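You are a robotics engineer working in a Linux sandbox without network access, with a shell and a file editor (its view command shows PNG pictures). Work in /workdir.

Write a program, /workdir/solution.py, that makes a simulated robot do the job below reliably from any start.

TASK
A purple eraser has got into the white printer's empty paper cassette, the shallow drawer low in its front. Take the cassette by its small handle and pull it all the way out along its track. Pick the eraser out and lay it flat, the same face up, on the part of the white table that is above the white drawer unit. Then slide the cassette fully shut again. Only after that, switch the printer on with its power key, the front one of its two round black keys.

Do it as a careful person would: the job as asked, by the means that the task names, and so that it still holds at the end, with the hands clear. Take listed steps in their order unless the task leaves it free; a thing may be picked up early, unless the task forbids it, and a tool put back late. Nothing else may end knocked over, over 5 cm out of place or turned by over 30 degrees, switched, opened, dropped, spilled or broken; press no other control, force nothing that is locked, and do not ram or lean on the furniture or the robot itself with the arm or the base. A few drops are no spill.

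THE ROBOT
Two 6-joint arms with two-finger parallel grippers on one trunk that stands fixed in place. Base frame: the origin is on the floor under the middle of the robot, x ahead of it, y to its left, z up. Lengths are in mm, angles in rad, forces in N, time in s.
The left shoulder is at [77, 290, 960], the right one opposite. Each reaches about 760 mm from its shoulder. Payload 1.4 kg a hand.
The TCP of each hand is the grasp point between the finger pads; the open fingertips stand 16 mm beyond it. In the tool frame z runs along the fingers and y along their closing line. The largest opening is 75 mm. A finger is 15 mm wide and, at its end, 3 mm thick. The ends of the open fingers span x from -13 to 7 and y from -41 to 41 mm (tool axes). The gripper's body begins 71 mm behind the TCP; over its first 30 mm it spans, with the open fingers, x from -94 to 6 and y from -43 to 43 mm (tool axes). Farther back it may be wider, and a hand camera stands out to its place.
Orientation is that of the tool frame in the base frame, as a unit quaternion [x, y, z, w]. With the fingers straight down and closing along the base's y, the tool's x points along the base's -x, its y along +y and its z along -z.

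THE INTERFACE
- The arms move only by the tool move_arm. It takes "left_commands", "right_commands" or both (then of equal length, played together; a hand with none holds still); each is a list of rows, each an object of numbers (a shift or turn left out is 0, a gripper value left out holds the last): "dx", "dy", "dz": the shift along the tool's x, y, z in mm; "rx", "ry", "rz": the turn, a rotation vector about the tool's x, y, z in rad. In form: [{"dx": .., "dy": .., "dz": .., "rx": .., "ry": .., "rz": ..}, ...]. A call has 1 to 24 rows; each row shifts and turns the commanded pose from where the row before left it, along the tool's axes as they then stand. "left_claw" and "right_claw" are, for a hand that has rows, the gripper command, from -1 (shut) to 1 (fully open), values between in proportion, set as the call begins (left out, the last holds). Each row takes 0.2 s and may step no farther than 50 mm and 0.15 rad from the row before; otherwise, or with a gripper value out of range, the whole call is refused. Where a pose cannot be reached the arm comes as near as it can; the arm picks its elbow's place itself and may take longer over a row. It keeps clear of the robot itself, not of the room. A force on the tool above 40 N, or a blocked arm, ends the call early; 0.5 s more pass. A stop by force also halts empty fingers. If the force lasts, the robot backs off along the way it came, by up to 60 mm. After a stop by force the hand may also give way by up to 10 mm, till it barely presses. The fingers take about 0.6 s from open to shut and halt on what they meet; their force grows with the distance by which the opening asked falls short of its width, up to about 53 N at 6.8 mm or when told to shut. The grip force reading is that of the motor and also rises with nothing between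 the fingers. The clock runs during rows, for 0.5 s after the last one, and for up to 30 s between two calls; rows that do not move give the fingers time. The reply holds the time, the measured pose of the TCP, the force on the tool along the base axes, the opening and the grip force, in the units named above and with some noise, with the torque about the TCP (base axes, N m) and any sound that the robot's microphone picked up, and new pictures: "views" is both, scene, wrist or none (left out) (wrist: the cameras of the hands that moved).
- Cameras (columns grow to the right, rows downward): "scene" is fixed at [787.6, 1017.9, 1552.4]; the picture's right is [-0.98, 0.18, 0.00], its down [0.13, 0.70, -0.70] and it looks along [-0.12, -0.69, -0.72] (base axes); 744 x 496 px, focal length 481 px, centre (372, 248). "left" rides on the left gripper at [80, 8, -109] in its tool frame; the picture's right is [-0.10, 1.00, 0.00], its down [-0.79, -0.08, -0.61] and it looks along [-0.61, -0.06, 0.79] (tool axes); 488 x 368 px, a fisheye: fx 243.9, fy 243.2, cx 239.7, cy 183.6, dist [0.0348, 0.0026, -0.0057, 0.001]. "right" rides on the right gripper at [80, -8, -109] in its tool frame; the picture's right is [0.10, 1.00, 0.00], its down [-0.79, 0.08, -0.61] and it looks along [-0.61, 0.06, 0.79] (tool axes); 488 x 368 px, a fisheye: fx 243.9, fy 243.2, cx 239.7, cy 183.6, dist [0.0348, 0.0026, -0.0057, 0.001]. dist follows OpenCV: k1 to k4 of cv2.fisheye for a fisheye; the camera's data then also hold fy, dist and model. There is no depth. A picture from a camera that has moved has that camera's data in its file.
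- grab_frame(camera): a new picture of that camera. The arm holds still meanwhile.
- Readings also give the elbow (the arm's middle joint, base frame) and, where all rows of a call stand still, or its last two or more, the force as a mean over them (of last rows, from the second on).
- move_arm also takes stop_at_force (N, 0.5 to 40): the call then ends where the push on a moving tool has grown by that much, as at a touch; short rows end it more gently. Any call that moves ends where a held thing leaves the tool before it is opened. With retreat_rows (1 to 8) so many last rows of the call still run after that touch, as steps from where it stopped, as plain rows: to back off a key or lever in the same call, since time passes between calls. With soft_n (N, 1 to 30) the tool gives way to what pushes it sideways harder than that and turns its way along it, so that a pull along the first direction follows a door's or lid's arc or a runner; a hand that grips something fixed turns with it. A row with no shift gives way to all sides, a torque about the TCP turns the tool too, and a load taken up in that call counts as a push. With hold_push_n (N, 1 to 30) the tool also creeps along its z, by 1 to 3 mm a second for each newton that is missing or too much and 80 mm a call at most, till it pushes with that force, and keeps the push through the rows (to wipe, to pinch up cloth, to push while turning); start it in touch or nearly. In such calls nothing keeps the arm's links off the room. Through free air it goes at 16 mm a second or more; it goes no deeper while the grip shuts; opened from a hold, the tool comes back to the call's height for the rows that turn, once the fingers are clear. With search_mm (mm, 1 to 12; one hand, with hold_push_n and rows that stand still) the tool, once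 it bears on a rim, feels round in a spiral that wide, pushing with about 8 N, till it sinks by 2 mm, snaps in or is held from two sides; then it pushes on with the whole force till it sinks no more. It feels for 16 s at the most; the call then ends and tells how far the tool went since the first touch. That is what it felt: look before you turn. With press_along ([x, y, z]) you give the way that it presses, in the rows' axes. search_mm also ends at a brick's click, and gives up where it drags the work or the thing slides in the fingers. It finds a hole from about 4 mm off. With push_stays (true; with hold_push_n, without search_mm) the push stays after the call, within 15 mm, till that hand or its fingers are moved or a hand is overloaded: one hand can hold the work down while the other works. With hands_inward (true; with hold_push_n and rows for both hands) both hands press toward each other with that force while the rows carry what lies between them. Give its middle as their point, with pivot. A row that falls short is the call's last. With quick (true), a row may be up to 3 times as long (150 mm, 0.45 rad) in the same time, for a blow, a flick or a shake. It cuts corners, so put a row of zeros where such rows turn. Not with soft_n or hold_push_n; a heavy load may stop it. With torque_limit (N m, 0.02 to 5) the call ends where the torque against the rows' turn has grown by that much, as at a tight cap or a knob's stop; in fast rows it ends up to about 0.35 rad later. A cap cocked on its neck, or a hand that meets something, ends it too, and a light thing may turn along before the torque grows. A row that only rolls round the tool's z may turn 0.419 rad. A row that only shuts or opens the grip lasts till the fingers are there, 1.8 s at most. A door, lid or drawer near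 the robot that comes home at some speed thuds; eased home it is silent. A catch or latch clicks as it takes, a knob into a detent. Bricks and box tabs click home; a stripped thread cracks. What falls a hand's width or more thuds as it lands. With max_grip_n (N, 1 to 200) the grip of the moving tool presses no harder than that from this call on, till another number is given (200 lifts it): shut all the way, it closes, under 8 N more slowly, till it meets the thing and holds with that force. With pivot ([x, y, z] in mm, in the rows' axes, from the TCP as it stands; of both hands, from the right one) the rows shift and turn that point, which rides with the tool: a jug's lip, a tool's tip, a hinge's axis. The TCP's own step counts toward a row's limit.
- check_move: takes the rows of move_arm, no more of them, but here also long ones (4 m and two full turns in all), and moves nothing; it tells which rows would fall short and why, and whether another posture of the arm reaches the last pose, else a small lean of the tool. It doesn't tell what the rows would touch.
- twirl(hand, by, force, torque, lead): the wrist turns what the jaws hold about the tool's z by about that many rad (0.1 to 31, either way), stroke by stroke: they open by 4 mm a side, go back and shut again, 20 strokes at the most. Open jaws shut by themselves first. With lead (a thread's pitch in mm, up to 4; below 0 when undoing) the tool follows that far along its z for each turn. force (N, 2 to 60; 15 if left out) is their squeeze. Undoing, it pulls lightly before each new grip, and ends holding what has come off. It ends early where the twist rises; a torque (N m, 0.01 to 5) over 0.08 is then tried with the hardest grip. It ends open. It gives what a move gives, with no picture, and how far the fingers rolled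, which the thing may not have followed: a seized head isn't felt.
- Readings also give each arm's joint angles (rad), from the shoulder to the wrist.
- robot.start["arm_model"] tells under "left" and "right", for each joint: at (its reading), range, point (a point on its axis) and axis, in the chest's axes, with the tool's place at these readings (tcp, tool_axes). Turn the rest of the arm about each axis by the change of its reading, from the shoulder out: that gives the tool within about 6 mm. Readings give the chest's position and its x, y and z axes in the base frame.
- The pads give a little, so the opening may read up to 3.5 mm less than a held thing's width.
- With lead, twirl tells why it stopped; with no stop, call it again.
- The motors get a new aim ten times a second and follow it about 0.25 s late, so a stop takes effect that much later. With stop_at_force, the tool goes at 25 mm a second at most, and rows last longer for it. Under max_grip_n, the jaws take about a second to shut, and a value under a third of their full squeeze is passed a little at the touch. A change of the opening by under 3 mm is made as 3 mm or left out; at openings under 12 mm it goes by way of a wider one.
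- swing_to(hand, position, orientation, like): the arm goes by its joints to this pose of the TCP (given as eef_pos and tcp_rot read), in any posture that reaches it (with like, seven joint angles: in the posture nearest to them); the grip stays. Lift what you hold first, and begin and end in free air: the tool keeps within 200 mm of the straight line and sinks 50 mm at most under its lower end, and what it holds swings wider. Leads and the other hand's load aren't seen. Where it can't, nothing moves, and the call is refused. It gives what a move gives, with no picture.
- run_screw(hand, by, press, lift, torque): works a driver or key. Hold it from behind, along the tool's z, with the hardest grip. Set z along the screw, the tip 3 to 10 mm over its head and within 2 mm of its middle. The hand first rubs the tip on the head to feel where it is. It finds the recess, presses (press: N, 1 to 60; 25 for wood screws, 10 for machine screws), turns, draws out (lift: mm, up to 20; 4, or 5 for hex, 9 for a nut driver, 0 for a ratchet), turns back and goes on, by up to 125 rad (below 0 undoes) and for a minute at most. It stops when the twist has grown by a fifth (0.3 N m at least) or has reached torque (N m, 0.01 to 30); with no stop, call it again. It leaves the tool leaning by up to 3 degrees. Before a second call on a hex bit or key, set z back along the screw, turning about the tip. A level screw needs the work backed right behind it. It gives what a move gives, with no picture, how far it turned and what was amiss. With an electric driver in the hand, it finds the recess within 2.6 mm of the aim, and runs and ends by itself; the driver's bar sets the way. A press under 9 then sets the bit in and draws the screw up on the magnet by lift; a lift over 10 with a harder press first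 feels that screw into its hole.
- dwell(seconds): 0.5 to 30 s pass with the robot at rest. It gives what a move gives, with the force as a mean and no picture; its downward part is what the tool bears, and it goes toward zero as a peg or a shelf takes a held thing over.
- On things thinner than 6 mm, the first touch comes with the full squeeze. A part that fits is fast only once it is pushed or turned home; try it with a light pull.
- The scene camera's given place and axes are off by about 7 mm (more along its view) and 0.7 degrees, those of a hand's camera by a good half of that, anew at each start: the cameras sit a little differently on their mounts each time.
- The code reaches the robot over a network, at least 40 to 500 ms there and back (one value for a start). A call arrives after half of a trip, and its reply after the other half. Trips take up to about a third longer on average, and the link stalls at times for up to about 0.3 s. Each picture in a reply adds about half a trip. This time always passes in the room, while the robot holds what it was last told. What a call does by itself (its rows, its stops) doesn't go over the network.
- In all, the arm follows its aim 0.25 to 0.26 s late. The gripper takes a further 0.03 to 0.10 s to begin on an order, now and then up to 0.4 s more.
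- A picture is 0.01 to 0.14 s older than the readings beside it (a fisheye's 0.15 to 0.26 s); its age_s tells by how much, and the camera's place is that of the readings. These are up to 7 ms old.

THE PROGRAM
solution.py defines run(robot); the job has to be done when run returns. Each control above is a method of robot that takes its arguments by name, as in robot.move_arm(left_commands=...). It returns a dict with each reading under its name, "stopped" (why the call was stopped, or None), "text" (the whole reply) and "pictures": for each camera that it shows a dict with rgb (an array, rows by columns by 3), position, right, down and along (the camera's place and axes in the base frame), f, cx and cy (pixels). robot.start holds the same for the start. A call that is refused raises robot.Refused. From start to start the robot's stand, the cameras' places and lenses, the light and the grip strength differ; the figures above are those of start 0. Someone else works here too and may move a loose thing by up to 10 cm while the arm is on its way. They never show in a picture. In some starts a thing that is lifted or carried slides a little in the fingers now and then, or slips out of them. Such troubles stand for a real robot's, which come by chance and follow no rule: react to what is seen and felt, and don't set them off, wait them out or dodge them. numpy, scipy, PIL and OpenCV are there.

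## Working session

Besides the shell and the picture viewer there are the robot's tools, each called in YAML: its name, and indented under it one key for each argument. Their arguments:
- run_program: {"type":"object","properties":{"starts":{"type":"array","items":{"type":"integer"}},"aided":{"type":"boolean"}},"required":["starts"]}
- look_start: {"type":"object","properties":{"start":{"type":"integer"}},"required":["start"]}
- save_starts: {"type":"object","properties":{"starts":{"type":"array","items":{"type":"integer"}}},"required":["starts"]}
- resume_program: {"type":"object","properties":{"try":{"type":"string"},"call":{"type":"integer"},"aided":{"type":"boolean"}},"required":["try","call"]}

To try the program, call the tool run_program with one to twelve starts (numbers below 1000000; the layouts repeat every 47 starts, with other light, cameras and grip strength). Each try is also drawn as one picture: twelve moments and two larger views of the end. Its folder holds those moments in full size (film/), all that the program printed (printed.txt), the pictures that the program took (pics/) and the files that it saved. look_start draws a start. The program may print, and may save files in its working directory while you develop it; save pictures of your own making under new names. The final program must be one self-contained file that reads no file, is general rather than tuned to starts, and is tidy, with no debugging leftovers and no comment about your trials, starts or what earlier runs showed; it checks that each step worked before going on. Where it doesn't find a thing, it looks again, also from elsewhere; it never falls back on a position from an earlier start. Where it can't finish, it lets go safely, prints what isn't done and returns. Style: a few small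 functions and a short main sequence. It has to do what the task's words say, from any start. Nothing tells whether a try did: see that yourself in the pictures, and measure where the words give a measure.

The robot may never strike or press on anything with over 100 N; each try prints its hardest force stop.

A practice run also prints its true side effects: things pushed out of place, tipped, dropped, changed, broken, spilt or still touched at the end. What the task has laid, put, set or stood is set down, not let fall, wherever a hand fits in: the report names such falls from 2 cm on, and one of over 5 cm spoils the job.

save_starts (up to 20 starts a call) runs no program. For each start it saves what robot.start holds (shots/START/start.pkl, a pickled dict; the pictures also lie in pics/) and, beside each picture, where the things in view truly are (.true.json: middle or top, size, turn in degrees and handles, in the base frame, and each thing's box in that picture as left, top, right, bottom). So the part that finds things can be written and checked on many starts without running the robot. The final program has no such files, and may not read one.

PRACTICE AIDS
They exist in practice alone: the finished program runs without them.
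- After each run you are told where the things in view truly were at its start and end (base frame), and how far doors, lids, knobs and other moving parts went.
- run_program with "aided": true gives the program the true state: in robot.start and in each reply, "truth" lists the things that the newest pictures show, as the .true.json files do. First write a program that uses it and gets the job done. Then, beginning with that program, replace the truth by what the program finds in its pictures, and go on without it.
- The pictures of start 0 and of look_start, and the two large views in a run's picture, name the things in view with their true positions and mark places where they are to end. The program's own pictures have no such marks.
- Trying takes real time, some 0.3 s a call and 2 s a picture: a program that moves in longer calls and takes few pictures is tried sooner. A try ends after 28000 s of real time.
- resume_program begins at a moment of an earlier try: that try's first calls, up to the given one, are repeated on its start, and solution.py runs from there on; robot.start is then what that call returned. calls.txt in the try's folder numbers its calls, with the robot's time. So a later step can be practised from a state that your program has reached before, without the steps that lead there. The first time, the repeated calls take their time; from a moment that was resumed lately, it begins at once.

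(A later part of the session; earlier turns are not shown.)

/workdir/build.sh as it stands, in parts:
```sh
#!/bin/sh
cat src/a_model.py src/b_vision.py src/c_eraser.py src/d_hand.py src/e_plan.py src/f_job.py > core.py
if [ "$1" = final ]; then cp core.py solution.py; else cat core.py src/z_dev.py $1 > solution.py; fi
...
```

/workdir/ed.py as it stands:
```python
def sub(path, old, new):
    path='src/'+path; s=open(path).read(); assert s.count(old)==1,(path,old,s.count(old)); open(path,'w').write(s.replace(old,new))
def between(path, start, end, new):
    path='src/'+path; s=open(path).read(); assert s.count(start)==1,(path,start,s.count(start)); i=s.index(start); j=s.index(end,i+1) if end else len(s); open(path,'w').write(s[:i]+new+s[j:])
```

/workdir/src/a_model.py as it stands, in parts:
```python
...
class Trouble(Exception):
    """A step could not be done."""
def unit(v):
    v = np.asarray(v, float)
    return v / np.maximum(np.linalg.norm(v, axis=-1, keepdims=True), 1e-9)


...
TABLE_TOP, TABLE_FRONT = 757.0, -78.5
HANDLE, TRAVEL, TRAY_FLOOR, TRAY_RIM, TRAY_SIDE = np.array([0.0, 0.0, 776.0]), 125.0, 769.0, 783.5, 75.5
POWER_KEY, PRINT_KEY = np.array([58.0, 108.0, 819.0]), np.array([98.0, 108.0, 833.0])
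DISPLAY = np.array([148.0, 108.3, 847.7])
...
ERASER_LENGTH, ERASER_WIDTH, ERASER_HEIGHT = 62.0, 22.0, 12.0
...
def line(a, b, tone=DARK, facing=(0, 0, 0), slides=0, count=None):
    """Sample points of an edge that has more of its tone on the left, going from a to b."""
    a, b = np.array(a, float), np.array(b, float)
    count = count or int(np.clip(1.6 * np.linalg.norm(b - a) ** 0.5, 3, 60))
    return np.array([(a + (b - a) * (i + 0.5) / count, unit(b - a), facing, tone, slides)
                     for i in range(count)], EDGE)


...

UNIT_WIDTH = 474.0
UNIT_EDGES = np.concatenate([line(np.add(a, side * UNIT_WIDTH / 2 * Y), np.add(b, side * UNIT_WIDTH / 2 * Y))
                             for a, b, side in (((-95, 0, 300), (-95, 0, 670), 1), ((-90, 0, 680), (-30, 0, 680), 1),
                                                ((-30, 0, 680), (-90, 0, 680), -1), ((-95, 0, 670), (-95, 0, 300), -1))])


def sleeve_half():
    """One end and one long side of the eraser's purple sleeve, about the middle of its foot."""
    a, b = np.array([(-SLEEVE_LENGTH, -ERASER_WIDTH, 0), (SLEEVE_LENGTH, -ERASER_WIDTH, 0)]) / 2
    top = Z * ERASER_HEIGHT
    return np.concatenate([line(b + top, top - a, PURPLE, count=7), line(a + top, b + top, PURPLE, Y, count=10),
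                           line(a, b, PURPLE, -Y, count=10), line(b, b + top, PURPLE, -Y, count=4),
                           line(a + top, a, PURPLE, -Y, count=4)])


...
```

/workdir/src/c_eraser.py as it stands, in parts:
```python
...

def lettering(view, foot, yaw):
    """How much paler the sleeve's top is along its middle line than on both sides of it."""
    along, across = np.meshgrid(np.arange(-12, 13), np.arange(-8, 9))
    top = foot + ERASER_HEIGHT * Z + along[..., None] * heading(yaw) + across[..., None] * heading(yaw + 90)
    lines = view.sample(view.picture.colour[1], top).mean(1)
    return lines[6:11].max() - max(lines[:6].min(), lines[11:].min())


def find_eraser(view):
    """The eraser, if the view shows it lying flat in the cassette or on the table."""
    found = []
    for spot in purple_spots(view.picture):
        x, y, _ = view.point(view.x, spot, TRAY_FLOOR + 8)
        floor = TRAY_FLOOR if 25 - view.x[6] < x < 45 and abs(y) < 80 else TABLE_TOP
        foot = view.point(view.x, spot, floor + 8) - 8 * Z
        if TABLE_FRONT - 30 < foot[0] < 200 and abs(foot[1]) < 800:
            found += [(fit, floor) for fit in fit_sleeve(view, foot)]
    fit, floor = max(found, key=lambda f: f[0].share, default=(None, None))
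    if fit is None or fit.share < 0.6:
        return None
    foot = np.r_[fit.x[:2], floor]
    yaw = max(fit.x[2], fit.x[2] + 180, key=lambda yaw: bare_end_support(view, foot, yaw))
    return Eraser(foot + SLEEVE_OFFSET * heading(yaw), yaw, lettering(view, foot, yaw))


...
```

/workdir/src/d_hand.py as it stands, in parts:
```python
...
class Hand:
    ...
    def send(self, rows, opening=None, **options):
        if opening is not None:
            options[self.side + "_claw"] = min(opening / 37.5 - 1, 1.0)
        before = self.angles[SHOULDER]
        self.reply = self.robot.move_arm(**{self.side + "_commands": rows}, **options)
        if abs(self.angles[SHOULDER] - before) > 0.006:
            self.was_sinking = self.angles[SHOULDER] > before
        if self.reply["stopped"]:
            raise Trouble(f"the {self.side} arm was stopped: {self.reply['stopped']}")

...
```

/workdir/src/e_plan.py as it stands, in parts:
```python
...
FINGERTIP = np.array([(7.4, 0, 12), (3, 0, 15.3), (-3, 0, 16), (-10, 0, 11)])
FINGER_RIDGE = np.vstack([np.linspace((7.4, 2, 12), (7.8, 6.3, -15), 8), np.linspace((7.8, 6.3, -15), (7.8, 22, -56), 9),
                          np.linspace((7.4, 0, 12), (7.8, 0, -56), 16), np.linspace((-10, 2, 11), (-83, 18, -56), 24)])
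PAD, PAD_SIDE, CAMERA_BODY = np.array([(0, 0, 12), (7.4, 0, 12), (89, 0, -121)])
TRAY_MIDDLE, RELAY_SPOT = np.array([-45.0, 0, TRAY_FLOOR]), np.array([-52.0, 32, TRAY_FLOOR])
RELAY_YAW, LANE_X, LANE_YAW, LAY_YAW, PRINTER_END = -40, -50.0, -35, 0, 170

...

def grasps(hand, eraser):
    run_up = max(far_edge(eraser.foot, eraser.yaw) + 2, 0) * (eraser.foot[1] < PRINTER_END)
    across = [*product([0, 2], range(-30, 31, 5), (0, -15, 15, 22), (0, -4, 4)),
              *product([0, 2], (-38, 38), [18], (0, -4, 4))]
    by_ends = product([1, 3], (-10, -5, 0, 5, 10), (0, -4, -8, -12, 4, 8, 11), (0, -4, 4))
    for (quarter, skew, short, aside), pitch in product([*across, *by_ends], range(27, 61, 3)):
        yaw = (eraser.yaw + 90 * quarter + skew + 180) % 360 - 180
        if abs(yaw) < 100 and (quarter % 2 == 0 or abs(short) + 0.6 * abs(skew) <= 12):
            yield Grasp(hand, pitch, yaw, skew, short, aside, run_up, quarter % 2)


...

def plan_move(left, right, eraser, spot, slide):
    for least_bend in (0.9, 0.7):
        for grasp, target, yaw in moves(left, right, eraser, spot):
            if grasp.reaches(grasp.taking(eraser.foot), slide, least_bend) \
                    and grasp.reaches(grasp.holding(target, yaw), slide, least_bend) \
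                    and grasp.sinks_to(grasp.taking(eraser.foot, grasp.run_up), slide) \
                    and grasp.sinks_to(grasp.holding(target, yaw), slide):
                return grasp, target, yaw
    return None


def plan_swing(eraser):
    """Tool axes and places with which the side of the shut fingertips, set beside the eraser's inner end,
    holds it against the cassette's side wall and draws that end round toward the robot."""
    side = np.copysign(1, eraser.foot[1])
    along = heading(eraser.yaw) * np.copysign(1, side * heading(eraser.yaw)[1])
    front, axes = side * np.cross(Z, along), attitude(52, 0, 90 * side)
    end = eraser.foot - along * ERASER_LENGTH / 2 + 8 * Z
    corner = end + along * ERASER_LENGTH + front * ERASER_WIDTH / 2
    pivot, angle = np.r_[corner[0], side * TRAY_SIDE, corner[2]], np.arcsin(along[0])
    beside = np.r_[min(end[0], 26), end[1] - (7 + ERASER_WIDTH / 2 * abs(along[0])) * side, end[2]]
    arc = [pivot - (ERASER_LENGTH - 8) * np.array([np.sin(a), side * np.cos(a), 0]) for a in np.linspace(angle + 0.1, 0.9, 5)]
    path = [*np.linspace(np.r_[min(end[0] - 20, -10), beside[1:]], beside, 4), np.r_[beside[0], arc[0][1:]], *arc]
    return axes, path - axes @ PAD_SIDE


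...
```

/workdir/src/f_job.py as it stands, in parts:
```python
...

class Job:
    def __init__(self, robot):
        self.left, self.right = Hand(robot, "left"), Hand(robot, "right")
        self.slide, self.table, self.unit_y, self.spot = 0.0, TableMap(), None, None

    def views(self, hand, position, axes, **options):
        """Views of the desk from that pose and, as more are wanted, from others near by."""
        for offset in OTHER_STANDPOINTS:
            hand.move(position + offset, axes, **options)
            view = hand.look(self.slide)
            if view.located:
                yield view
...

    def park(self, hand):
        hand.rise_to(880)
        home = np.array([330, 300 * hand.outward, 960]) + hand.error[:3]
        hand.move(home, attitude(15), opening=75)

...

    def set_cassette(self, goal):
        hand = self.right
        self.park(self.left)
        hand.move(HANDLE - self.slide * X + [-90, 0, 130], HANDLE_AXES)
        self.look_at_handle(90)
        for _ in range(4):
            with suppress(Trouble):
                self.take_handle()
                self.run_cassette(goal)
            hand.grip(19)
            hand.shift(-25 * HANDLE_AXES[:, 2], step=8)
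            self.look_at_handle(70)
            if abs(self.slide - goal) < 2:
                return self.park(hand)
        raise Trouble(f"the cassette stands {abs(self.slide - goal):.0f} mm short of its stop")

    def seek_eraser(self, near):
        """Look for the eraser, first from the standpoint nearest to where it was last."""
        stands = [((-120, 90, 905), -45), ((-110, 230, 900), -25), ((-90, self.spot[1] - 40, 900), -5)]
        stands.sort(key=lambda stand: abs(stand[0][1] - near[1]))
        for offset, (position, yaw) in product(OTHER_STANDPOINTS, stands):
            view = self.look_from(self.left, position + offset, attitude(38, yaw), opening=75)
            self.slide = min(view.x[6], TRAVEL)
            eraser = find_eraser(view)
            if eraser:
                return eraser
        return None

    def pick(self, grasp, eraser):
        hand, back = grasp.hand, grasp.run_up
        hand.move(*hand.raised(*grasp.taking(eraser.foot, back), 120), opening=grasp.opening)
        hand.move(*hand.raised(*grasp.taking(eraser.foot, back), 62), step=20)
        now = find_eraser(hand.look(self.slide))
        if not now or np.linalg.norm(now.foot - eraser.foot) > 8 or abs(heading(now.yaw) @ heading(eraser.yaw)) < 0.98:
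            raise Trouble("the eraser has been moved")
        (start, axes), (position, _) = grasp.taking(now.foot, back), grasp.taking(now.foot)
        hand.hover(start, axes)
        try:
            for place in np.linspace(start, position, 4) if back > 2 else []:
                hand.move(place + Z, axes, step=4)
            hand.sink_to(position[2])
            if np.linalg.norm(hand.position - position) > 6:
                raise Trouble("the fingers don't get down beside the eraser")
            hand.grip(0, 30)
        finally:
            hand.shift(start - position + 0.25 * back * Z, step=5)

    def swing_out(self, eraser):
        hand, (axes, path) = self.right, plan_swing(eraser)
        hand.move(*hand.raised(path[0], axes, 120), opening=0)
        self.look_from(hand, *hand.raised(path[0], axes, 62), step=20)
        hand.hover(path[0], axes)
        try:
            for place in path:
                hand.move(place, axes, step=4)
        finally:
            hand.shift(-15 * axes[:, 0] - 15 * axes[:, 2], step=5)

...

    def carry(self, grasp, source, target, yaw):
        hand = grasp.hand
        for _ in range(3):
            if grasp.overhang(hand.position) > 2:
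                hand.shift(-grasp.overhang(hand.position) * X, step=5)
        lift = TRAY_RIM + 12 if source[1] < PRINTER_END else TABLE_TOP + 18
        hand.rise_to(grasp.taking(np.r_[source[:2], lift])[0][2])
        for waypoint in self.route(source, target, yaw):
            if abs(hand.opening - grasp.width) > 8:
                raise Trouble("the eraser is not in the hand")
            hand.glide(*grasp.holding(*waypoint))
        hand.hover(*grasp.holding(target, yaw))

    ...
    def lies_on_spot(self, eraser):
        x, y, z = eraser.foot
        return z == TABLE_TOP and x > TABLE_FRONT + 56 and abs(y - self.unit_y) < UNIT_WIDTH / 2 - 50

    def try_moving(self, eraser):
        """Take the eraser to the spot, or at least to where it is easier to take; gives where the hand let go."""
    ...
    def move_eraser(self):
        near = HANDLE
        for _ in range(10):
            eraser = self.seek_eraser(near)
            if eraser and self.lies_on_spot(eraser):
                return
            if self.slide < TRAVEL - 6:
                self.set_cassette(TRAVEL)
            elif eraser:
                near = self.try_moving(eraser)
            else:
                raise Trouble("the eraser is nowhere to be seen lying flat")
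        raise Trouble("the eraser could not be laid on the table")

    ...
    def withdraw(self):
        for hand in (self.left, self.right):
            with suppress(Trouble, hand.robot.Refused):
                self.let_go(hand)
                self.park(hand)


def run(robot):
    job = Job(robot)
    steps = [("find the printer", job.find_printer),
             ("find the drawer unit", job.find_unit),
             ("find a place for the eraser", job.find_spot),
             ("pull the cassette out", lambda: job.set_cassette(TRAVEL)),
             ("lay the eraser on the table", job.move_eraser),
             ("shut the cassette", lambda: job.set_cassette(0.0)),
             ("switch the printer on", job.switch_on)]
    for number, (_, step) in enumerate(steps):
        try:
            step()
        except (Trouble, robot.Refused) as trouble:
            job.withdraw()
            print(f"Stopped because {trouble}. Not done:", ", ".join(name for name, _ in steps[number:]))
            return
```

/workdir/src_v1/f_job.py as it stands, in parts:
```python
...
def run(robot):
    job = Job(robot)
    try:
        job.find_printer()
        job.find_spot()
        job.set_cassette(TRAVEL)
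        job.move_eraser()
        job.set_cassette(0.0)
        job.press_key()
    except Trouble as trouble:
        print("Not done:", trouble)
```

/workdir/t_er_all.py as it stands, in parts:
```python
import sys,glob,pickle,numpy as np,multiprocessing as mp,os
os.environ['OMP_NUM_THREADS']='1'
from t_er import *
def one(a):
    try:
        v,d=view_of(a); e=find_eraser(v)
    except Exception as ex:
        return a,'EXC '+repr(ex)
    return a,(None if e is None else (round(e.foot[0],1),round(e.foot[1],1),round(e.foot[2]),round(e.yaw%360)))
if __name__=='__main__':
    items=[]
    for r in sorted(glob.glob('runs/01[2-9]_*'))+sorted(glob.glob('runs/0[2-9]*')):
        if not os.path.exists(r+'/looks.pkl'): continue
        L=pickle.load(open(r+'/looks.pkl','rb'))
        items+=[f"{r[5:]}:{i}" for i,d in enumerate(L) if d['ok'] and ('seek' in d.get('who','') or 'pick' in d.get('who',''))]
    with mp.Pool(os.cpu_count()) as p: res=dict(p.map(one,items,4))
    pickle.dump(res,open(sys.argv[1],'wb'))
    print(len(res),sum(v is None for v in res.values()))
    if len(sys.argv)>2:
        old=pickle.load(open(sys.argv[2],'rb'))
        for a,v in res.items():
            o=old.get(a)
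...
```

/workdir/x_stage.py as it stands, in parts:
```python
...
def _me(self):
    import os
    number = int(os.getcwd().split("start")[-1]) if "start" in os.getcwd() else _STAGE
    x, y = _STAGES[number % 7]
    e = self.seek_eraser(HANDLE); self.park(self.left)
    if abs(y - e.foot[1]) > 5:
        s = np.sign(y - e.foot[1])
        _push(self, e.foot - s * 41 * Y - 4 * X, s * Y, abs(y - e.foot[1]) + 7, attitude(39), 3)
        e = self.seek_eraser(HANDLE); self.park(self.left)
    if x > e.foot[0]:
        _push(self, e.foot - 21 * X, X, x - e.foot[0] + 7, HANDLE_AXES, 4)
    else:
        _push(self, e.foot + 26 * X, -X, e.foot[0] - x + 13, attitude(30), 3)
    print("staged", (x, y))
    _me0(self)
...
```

```bash
cd /workdir && python3 - <<'EOF'
from ed import *
# face check
sub('c_eraser.py','''def lettering(view, foot, yaw):
    """How much paler the sleeve's top is along its middle line than on both sides of it."""''','''def shows_lettering(view, foot, yaw):
    """Whether the sleeve's top is paler along its middle line than on both sides of it."""''')
sub('c_eraser.py','return lines[6:11].max() - max(lines[:6].min(), lines[11:].min())','return lines[6:11].max() - max(lines[:6].min(), lines[11:].min()) > 0.06')
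sub('c_eraser.py','yaw, lettering(view, foot, yaw))','yaw, shows_lettering(view, foot, yaw))')
sub('f_job.py','''    def seek_eraser(self, near):
        """Look for the eraser, first from the standpoint nearest to where it was last."""''','''    def sightings(self, near):
        """The eraser as seen from one standpoint after another, first from the one nearest to that place."""''')
sub('f_job.py','''            if eraser:
                return eraser
        return None
''','''            if eraser:
                yield eraser
''')
sub('f_job.py','''        near = HANDLE
        for _ in range(10):
            eraser = self.seek_eraser(near)
            if eraser and self.lies_on_spot(eraser):
                return
''','''        """Look, act on what is seen, and look again, till the eraser lies over the drawer unit."""
        near, lettered = HANDLE, False
        for _ in range(10):
            sightings = self.sightings(near)
            eraser = next(sightings, None)
            if eraser and self.lies_on_spot(eraser):
                if lettered and not eraser.lettered and not any(again.lettered for again in sightings):
                    raise Trouble("the eraser has turned over")
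                return
''')
sub('f_job.py','''                near = self.try_moving(eraser)
''','''                near, lettered = self.try_moving(eraser), lettered or eraser.lettered
''')
# refusals are troubles like any other
sub('d_hand.py','''        self.reply = self.robot.move_arm(**{self.side + "_commands": rows}, **options)
''','''        try:
            self.reply = self.robot.move_arm(**{self.side + "_commands": rows}, **options)
        except self.robot.Refused as refusal:
            raise Trouble(f"a move of the {self.side} arm was refused: {refusal}") from refusal
''')
sub('f_job.py','with suppress(Trouble, hand.robot.Refused):','with suppress(Trouble):')
sub('f_job.py','except (Trouble, robot.Refused) as trouble:','except Trouble as trouble:')
# layout
between('a_model.py','HANDLE, TRAVEL, TRAY_FLOOR','POWER_KEY, PRINT_KEY','''HANDLE, TRAVEL = np.array([0.0, 0.0, 776.0]), 125.0
TRAY_FLOOR, TRAY_RIM, TRAY_SIDE = 769.0, 783.5, 75.5
''')
between('a_model.py','UNIT_WIDTH = 474.0','def sleeve_half','''UNIT_WIDTH = 474.0
UNIT_EDGES = np.concatenate([
    line((-95, UNIT_WIDTH / 2, 300), (-95, UNIT_WIDTH / 2, 670)),
    line((-90, UNIT_WIDTH / 2, 680), (-30, UNIT_WIDTH / 2, 680)),
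    line((-30, -UNIT_WIDTH / 2, 680), (-90, -UNIT_WIDTH / 2, 680)),
    line((-95, -UNIT_WIDTH / 2, 670), (-95, -UNIT_WIDTH / 2, 300)),
])


''')
between('e_plan.py','FINGER_RIDGE = ','PAD, PAD_SIDE','''FINGER_RIDGE = np.vstack([np.linspace((7.4, 2, 12), (7.8, 6.3, -15), 8),
                          np.linspace((7.8, 6.3, -15), (7.8, 22, -56), 9),
                          np.linspace((7.4, 0, 12), (7.8, 0, -56), 16),
                          np.linspace((-10, 2, 11), (-83, 18, -56), 24)])
''')
sub('e_plan.py','''    arc = [pivot - (ERASER_LENGTH - 8) * np.array([np.sin(a), side * np.cos(a), 0]) for a in np.linspace(angle + 0.1, 0.9, 5)]
''','''    arc = [pivot - (ERASER_LENGTH - 8) * (np.sin(a) * X + side * np.cos(a) * Y)
           for a in np.linspace(angle + 0.1, 0.9, 5)]
''')
# docstrings
sub('e_plan.py','def grasps(hand, eraser):\n','def grasps(hand, eraser):\n    """All the grasps worth trying with that hand."""\n')
sub('e_plan.py','def plan_move(left, right, eraser, spot, slide):\n','def plan_move(left, right, eraser, spot, slide):\n    """The first of the moves that has room and is within reach at both its ends, or None."""\n')
sub('f_job.py','class Job:\n','class Job:\n    """The steps of the job. Each checks its result and raises Trouble where it can\'t be had."""\n\n')
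sub('f_job.py','    def set_cassette(self, goal):\n','    def set_cassette(self, goal):\n        """Slide the cassette by its handle till a picture shows it that far out."""\n')
sub('f_job.py','    def pick(self, grasp, eraser):\n','    def pick(self, grasp, eraser):\n        """Check from close by that the eraser still lies there, then grip it."""\n')
sub('f_job.py','    def swing_out(self, eraser):\n','    def swing_out(self, eraser):\n        """Turn an eraser that lies too far in or too near a wall, so that the fingers fit round its end."""\n')
sub('f_job.py','    def carry(self, grasp, source, target, yaw):\n','    def carry(self, grasp, source, target, yaw):\n        """Draw the held eraser clear of the printer, lift it and bring it to just over the target."""\n')
sub('f_job.py','    def park(self, hand):\n','    def park(self, hand):\n')
EOF
sed -i 's/self.seek_eraser(HANDLE)/next(self.sightings(HANDLE))/' x_stage.py
sed -i "s/'seek' in d.get('who','')/('seek' in d.get('who','') or 'sight' in d.get('who',''))/" t_er_all.py
./build.sh final; awk 'length>120{print FILENAME": "FNR": "length}' solution.py; sed -n '/^# -* the job/,$p' solution.py | sed -n '118,275p'
```

```text
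1082 solution.py
        """The eraser as seen from one standpoint after another, first from the one nearest to that place."""
        stands = [((-120, 90, 905), -45), ((-110, 230, 900), -25), ((-90, self.spot[1] - 40, 900), -5)]
        stands.sort(key=lambda stand: abs(stand[0][1] - near[1]))
        for offset, (position, yaw) in product(OTHER_STANDPOINTS, stands):
            view = self.look_from(self.left, position + offset, attitude(38, yaw), opening=75)
            self.slide = min(view.x[6], TRAVEL)
            eraser = find_eraser(view)
            if eraser:
                yield eraser

    def pick(self, grasp, eraser):
        """Check from close by that the eraser still lies there, then grip it."""
        hand, back = grasp.hand, grasp.run_up
        hand.move(*hand.raised(*grasp.taking(eraser.foot, back), 120), opening=grasp.opening)
        hand.move(*hand.raised(*grasp.taking(eraser.foot, back), 62), step=20)
        now = find_eraser(hand.look(self.slide))
        if not now or np.linalg.norm(now.foot - eraser.foot) > 8 or abs(heading(now.yaw) @ heading(eraser.yaw)) < 0.98:
            raise Trouble("the eraser has been moved")
        (start, axes), (position, _) = grasp.taking(now.foot, back), grasp.taking(now.foot)
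        hand.hover(start, axes)
        try:
            for place in np.linspace(start, position, 4) if back > 2 else []:
                hand.move(place + Z, axes, step=4)
            hand.sink_to(position[2])
            if np.linalg.norm(hand.position - position) > 6:
                raise Trouble("the fingers don't get down beside the eraser")
            hand.grip(0, 30)
        finally:
            hand.shift(start - position + 0.25 * back * Z, step=5)

    def swing_out(self, eraser):
        """Turn an eraser that lies too far in or too near a wall, so that the fingers fit round its end."""
        hand, (axes, path) = self.right, plan_swing(eraser)
        hand.move(*hand.raised(path[0], axes, 120), opening=0)
        self.look_from(hand, *hand.raised(path[0], axes, 62), step=20)
        hand.hover(path[0], axes)
        try:
            for place in path:
                hand.move(place, axes, step=4)
        finally:
            hand.shift(-15 * axes[:, 0] - 15 * axes[:, 2], step=5)

    def route(self, source, target, yaw):
        """Feet and yaws along which the eraser is carried: low along the table's front, if that is bare."""
        over_rim = TRAY_RIM + 12
        if target[2] == TRAY_FLOOR:
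            return [(np.r_[target[:2], over_rim], yaw)]
        first, last = np.array([LANE_X, max(source[1], 135), over_rim]), np.r_[LANE_X, target[1:]]
        height = TABLE_TOP + (18 if self.table.room(first, last) > 15 else 100)
        route = [(first, LANE_YAW)] if source[1] < 135 else []
        for y in np.linspace(first[1], last[1], 2 + int(abs(last[1] - first[1]) / 90))[1:]:
            route.append((np.array([LANE_X, y, height]), np.interp(y - last[1], (-200, 0), (LANE_YAW, yaw))))
        return route + [(target + 18 * Z, yaw)]

    def carry(self, grasp, source, target, yaw):
        """Draw the held eraser clear of the printer, lift it and bring it to just over the target."""
        hand = grasp.hand
        for _ in range(3):
            if grasp.overhang(hand.position) > 2:
                hand.shift(-grasp.overhang(hand.position) * X, step=5)
        lift = TRAY_RIM + 12 if source[1] < PRINTER_END else TABLE_TOP + 18
        hand.rise_to(grasp.taking(np.r_[source[:2], lift])[0][2])
        for waypoint in self.route(source, target, yaw):
            if abs(hand.opening - grasp.width) > 8:
                raise Trouble("the eraser is not in the hand")
            hand.glide(*grasp.holding(*waypoint))
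        hand.hover(*grasp.holding(target, yaw))

    def let_go(self, hand):
        """Set down what the fingers hold, open them and rise."""
        if hand.opening > 8 and hand.reply[hand.side + "_grip_force"] > 8:
            with suppress(Trouble):
                hand.sink_to(TABLE_TOP - 5, gentle=True)
            hand.grip(min(hand.opening + 16, 75))
        hand.rise_to(880)

    def lies_on_spot(self, eraser):
        x, y, z = eraser.foot
        return z == TABLE_TOP and x > TABLE_FRONT + 56 and abs(y - self.unit_y) < UNIT_WIDTH / 2 - 50

    def try_moving(self, eraser):
        """Take the eraser to the spot, or at least to where it is easier to take; gives where the hand let go."""
        move = plan_move(self.left, self.right, eraser, self.spot, self.slide)
        if not move and (eraser.foot[2] != TRAY_FLOOR or eraser.foot[0] < TRAY_MIDDLE[0]):
            raise Trouble("no hand can get a grip on the eraser where it lies")
        hand = move[0].hand if move else self.right
        if hand is self.right:
            self.park(self.left)
        with suppress(Trouble):
            if move:
                self.pick(move[0], eraser)
                self.carry(move[0], eraser.foot, *move[1:])
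            else:
                self.swing_out(eraser)
        self.let_go(hand)
        position = hand.position
        if hand is self.right:
            self.park(hand)
        return position

    def move_eraser(self):
        """Look, act on what is seen, and look again, till the eraser lies over the drawer unit."""
        near, lettered = HANDLE, False
        for _ in range(10):
            sightings = self.sightings(near)
            eraser = next(sightings, None)
            if eraser and self.lies_on_spot(eraser):
                if lettered and not eraser.lettered and not any(again.lettered for again in sightings):
                    raise Trouble("the eraser has turned over")
                return
            if self.slide < TRAVEL - 6:
                self.set_cassette(TRAVEL)
            elif eraser:
                near, lettered = self.try_moving(eraser), lettered or eraser.lettered
            else:
                raise Trouble("the eraser is nowhere to be seen lying flat")
        raise Trouble("the eraser could not be laid on the table")

    def switch_on(self):
        """Press the power key till the display is lit. The key toggles, so each press ends at its click."""
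        hand, (position, axes) = plan_press(self.left, self.right)
        self.look_from(hand, position + [-80, 0, 90], axes, opening=0)
        above = hand.raised(position, axes, 55)
        blank = display_tone(self.look_from(hand, *above, step=20))
        for _ in range(5):
            with suppress(Trouble):
                hand.hover(position, axes)
                hand.sink_to(position[2] - 10, press=90, gentle=True)
            hand.rise_to(position[2] + 40)
            if abs(display_tone(self.look_from(hand, *above, step=20)) - blank) > 0.045:
                return self.park(hand)
        raise Trouble("the display stays blank")

    def withdraw(self):
        for hand in (self.left, self.right):
            with suppress(Trouble):
                self.let_go(hand)
                self.park(hand)


def run(robot):
    job = Job(robot)
    steps = [("find the printer", job.find_printer),
             ("find the drawer unit", job.find_unit),
             ("find a place for the eraser", job.find_spot),
             ("pull the cassette out", lambda: job.set_cassette(TRAVEL)),
             ("lay the eraser on the table", job.move_eraser),
             ("shut the cassette", lambda: job.set_cassette(0.0)),
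             ("switch the printer on", job.switch_on)]
    for number, (_, step) in enumerate(steps):
        try:
            step()
        except Trouble as trouble:
            job.withdraw()
            print(f"Stopped because {trouble}. Not done:", ", ".join(name for name, _ in steps[number:]))
            return
```

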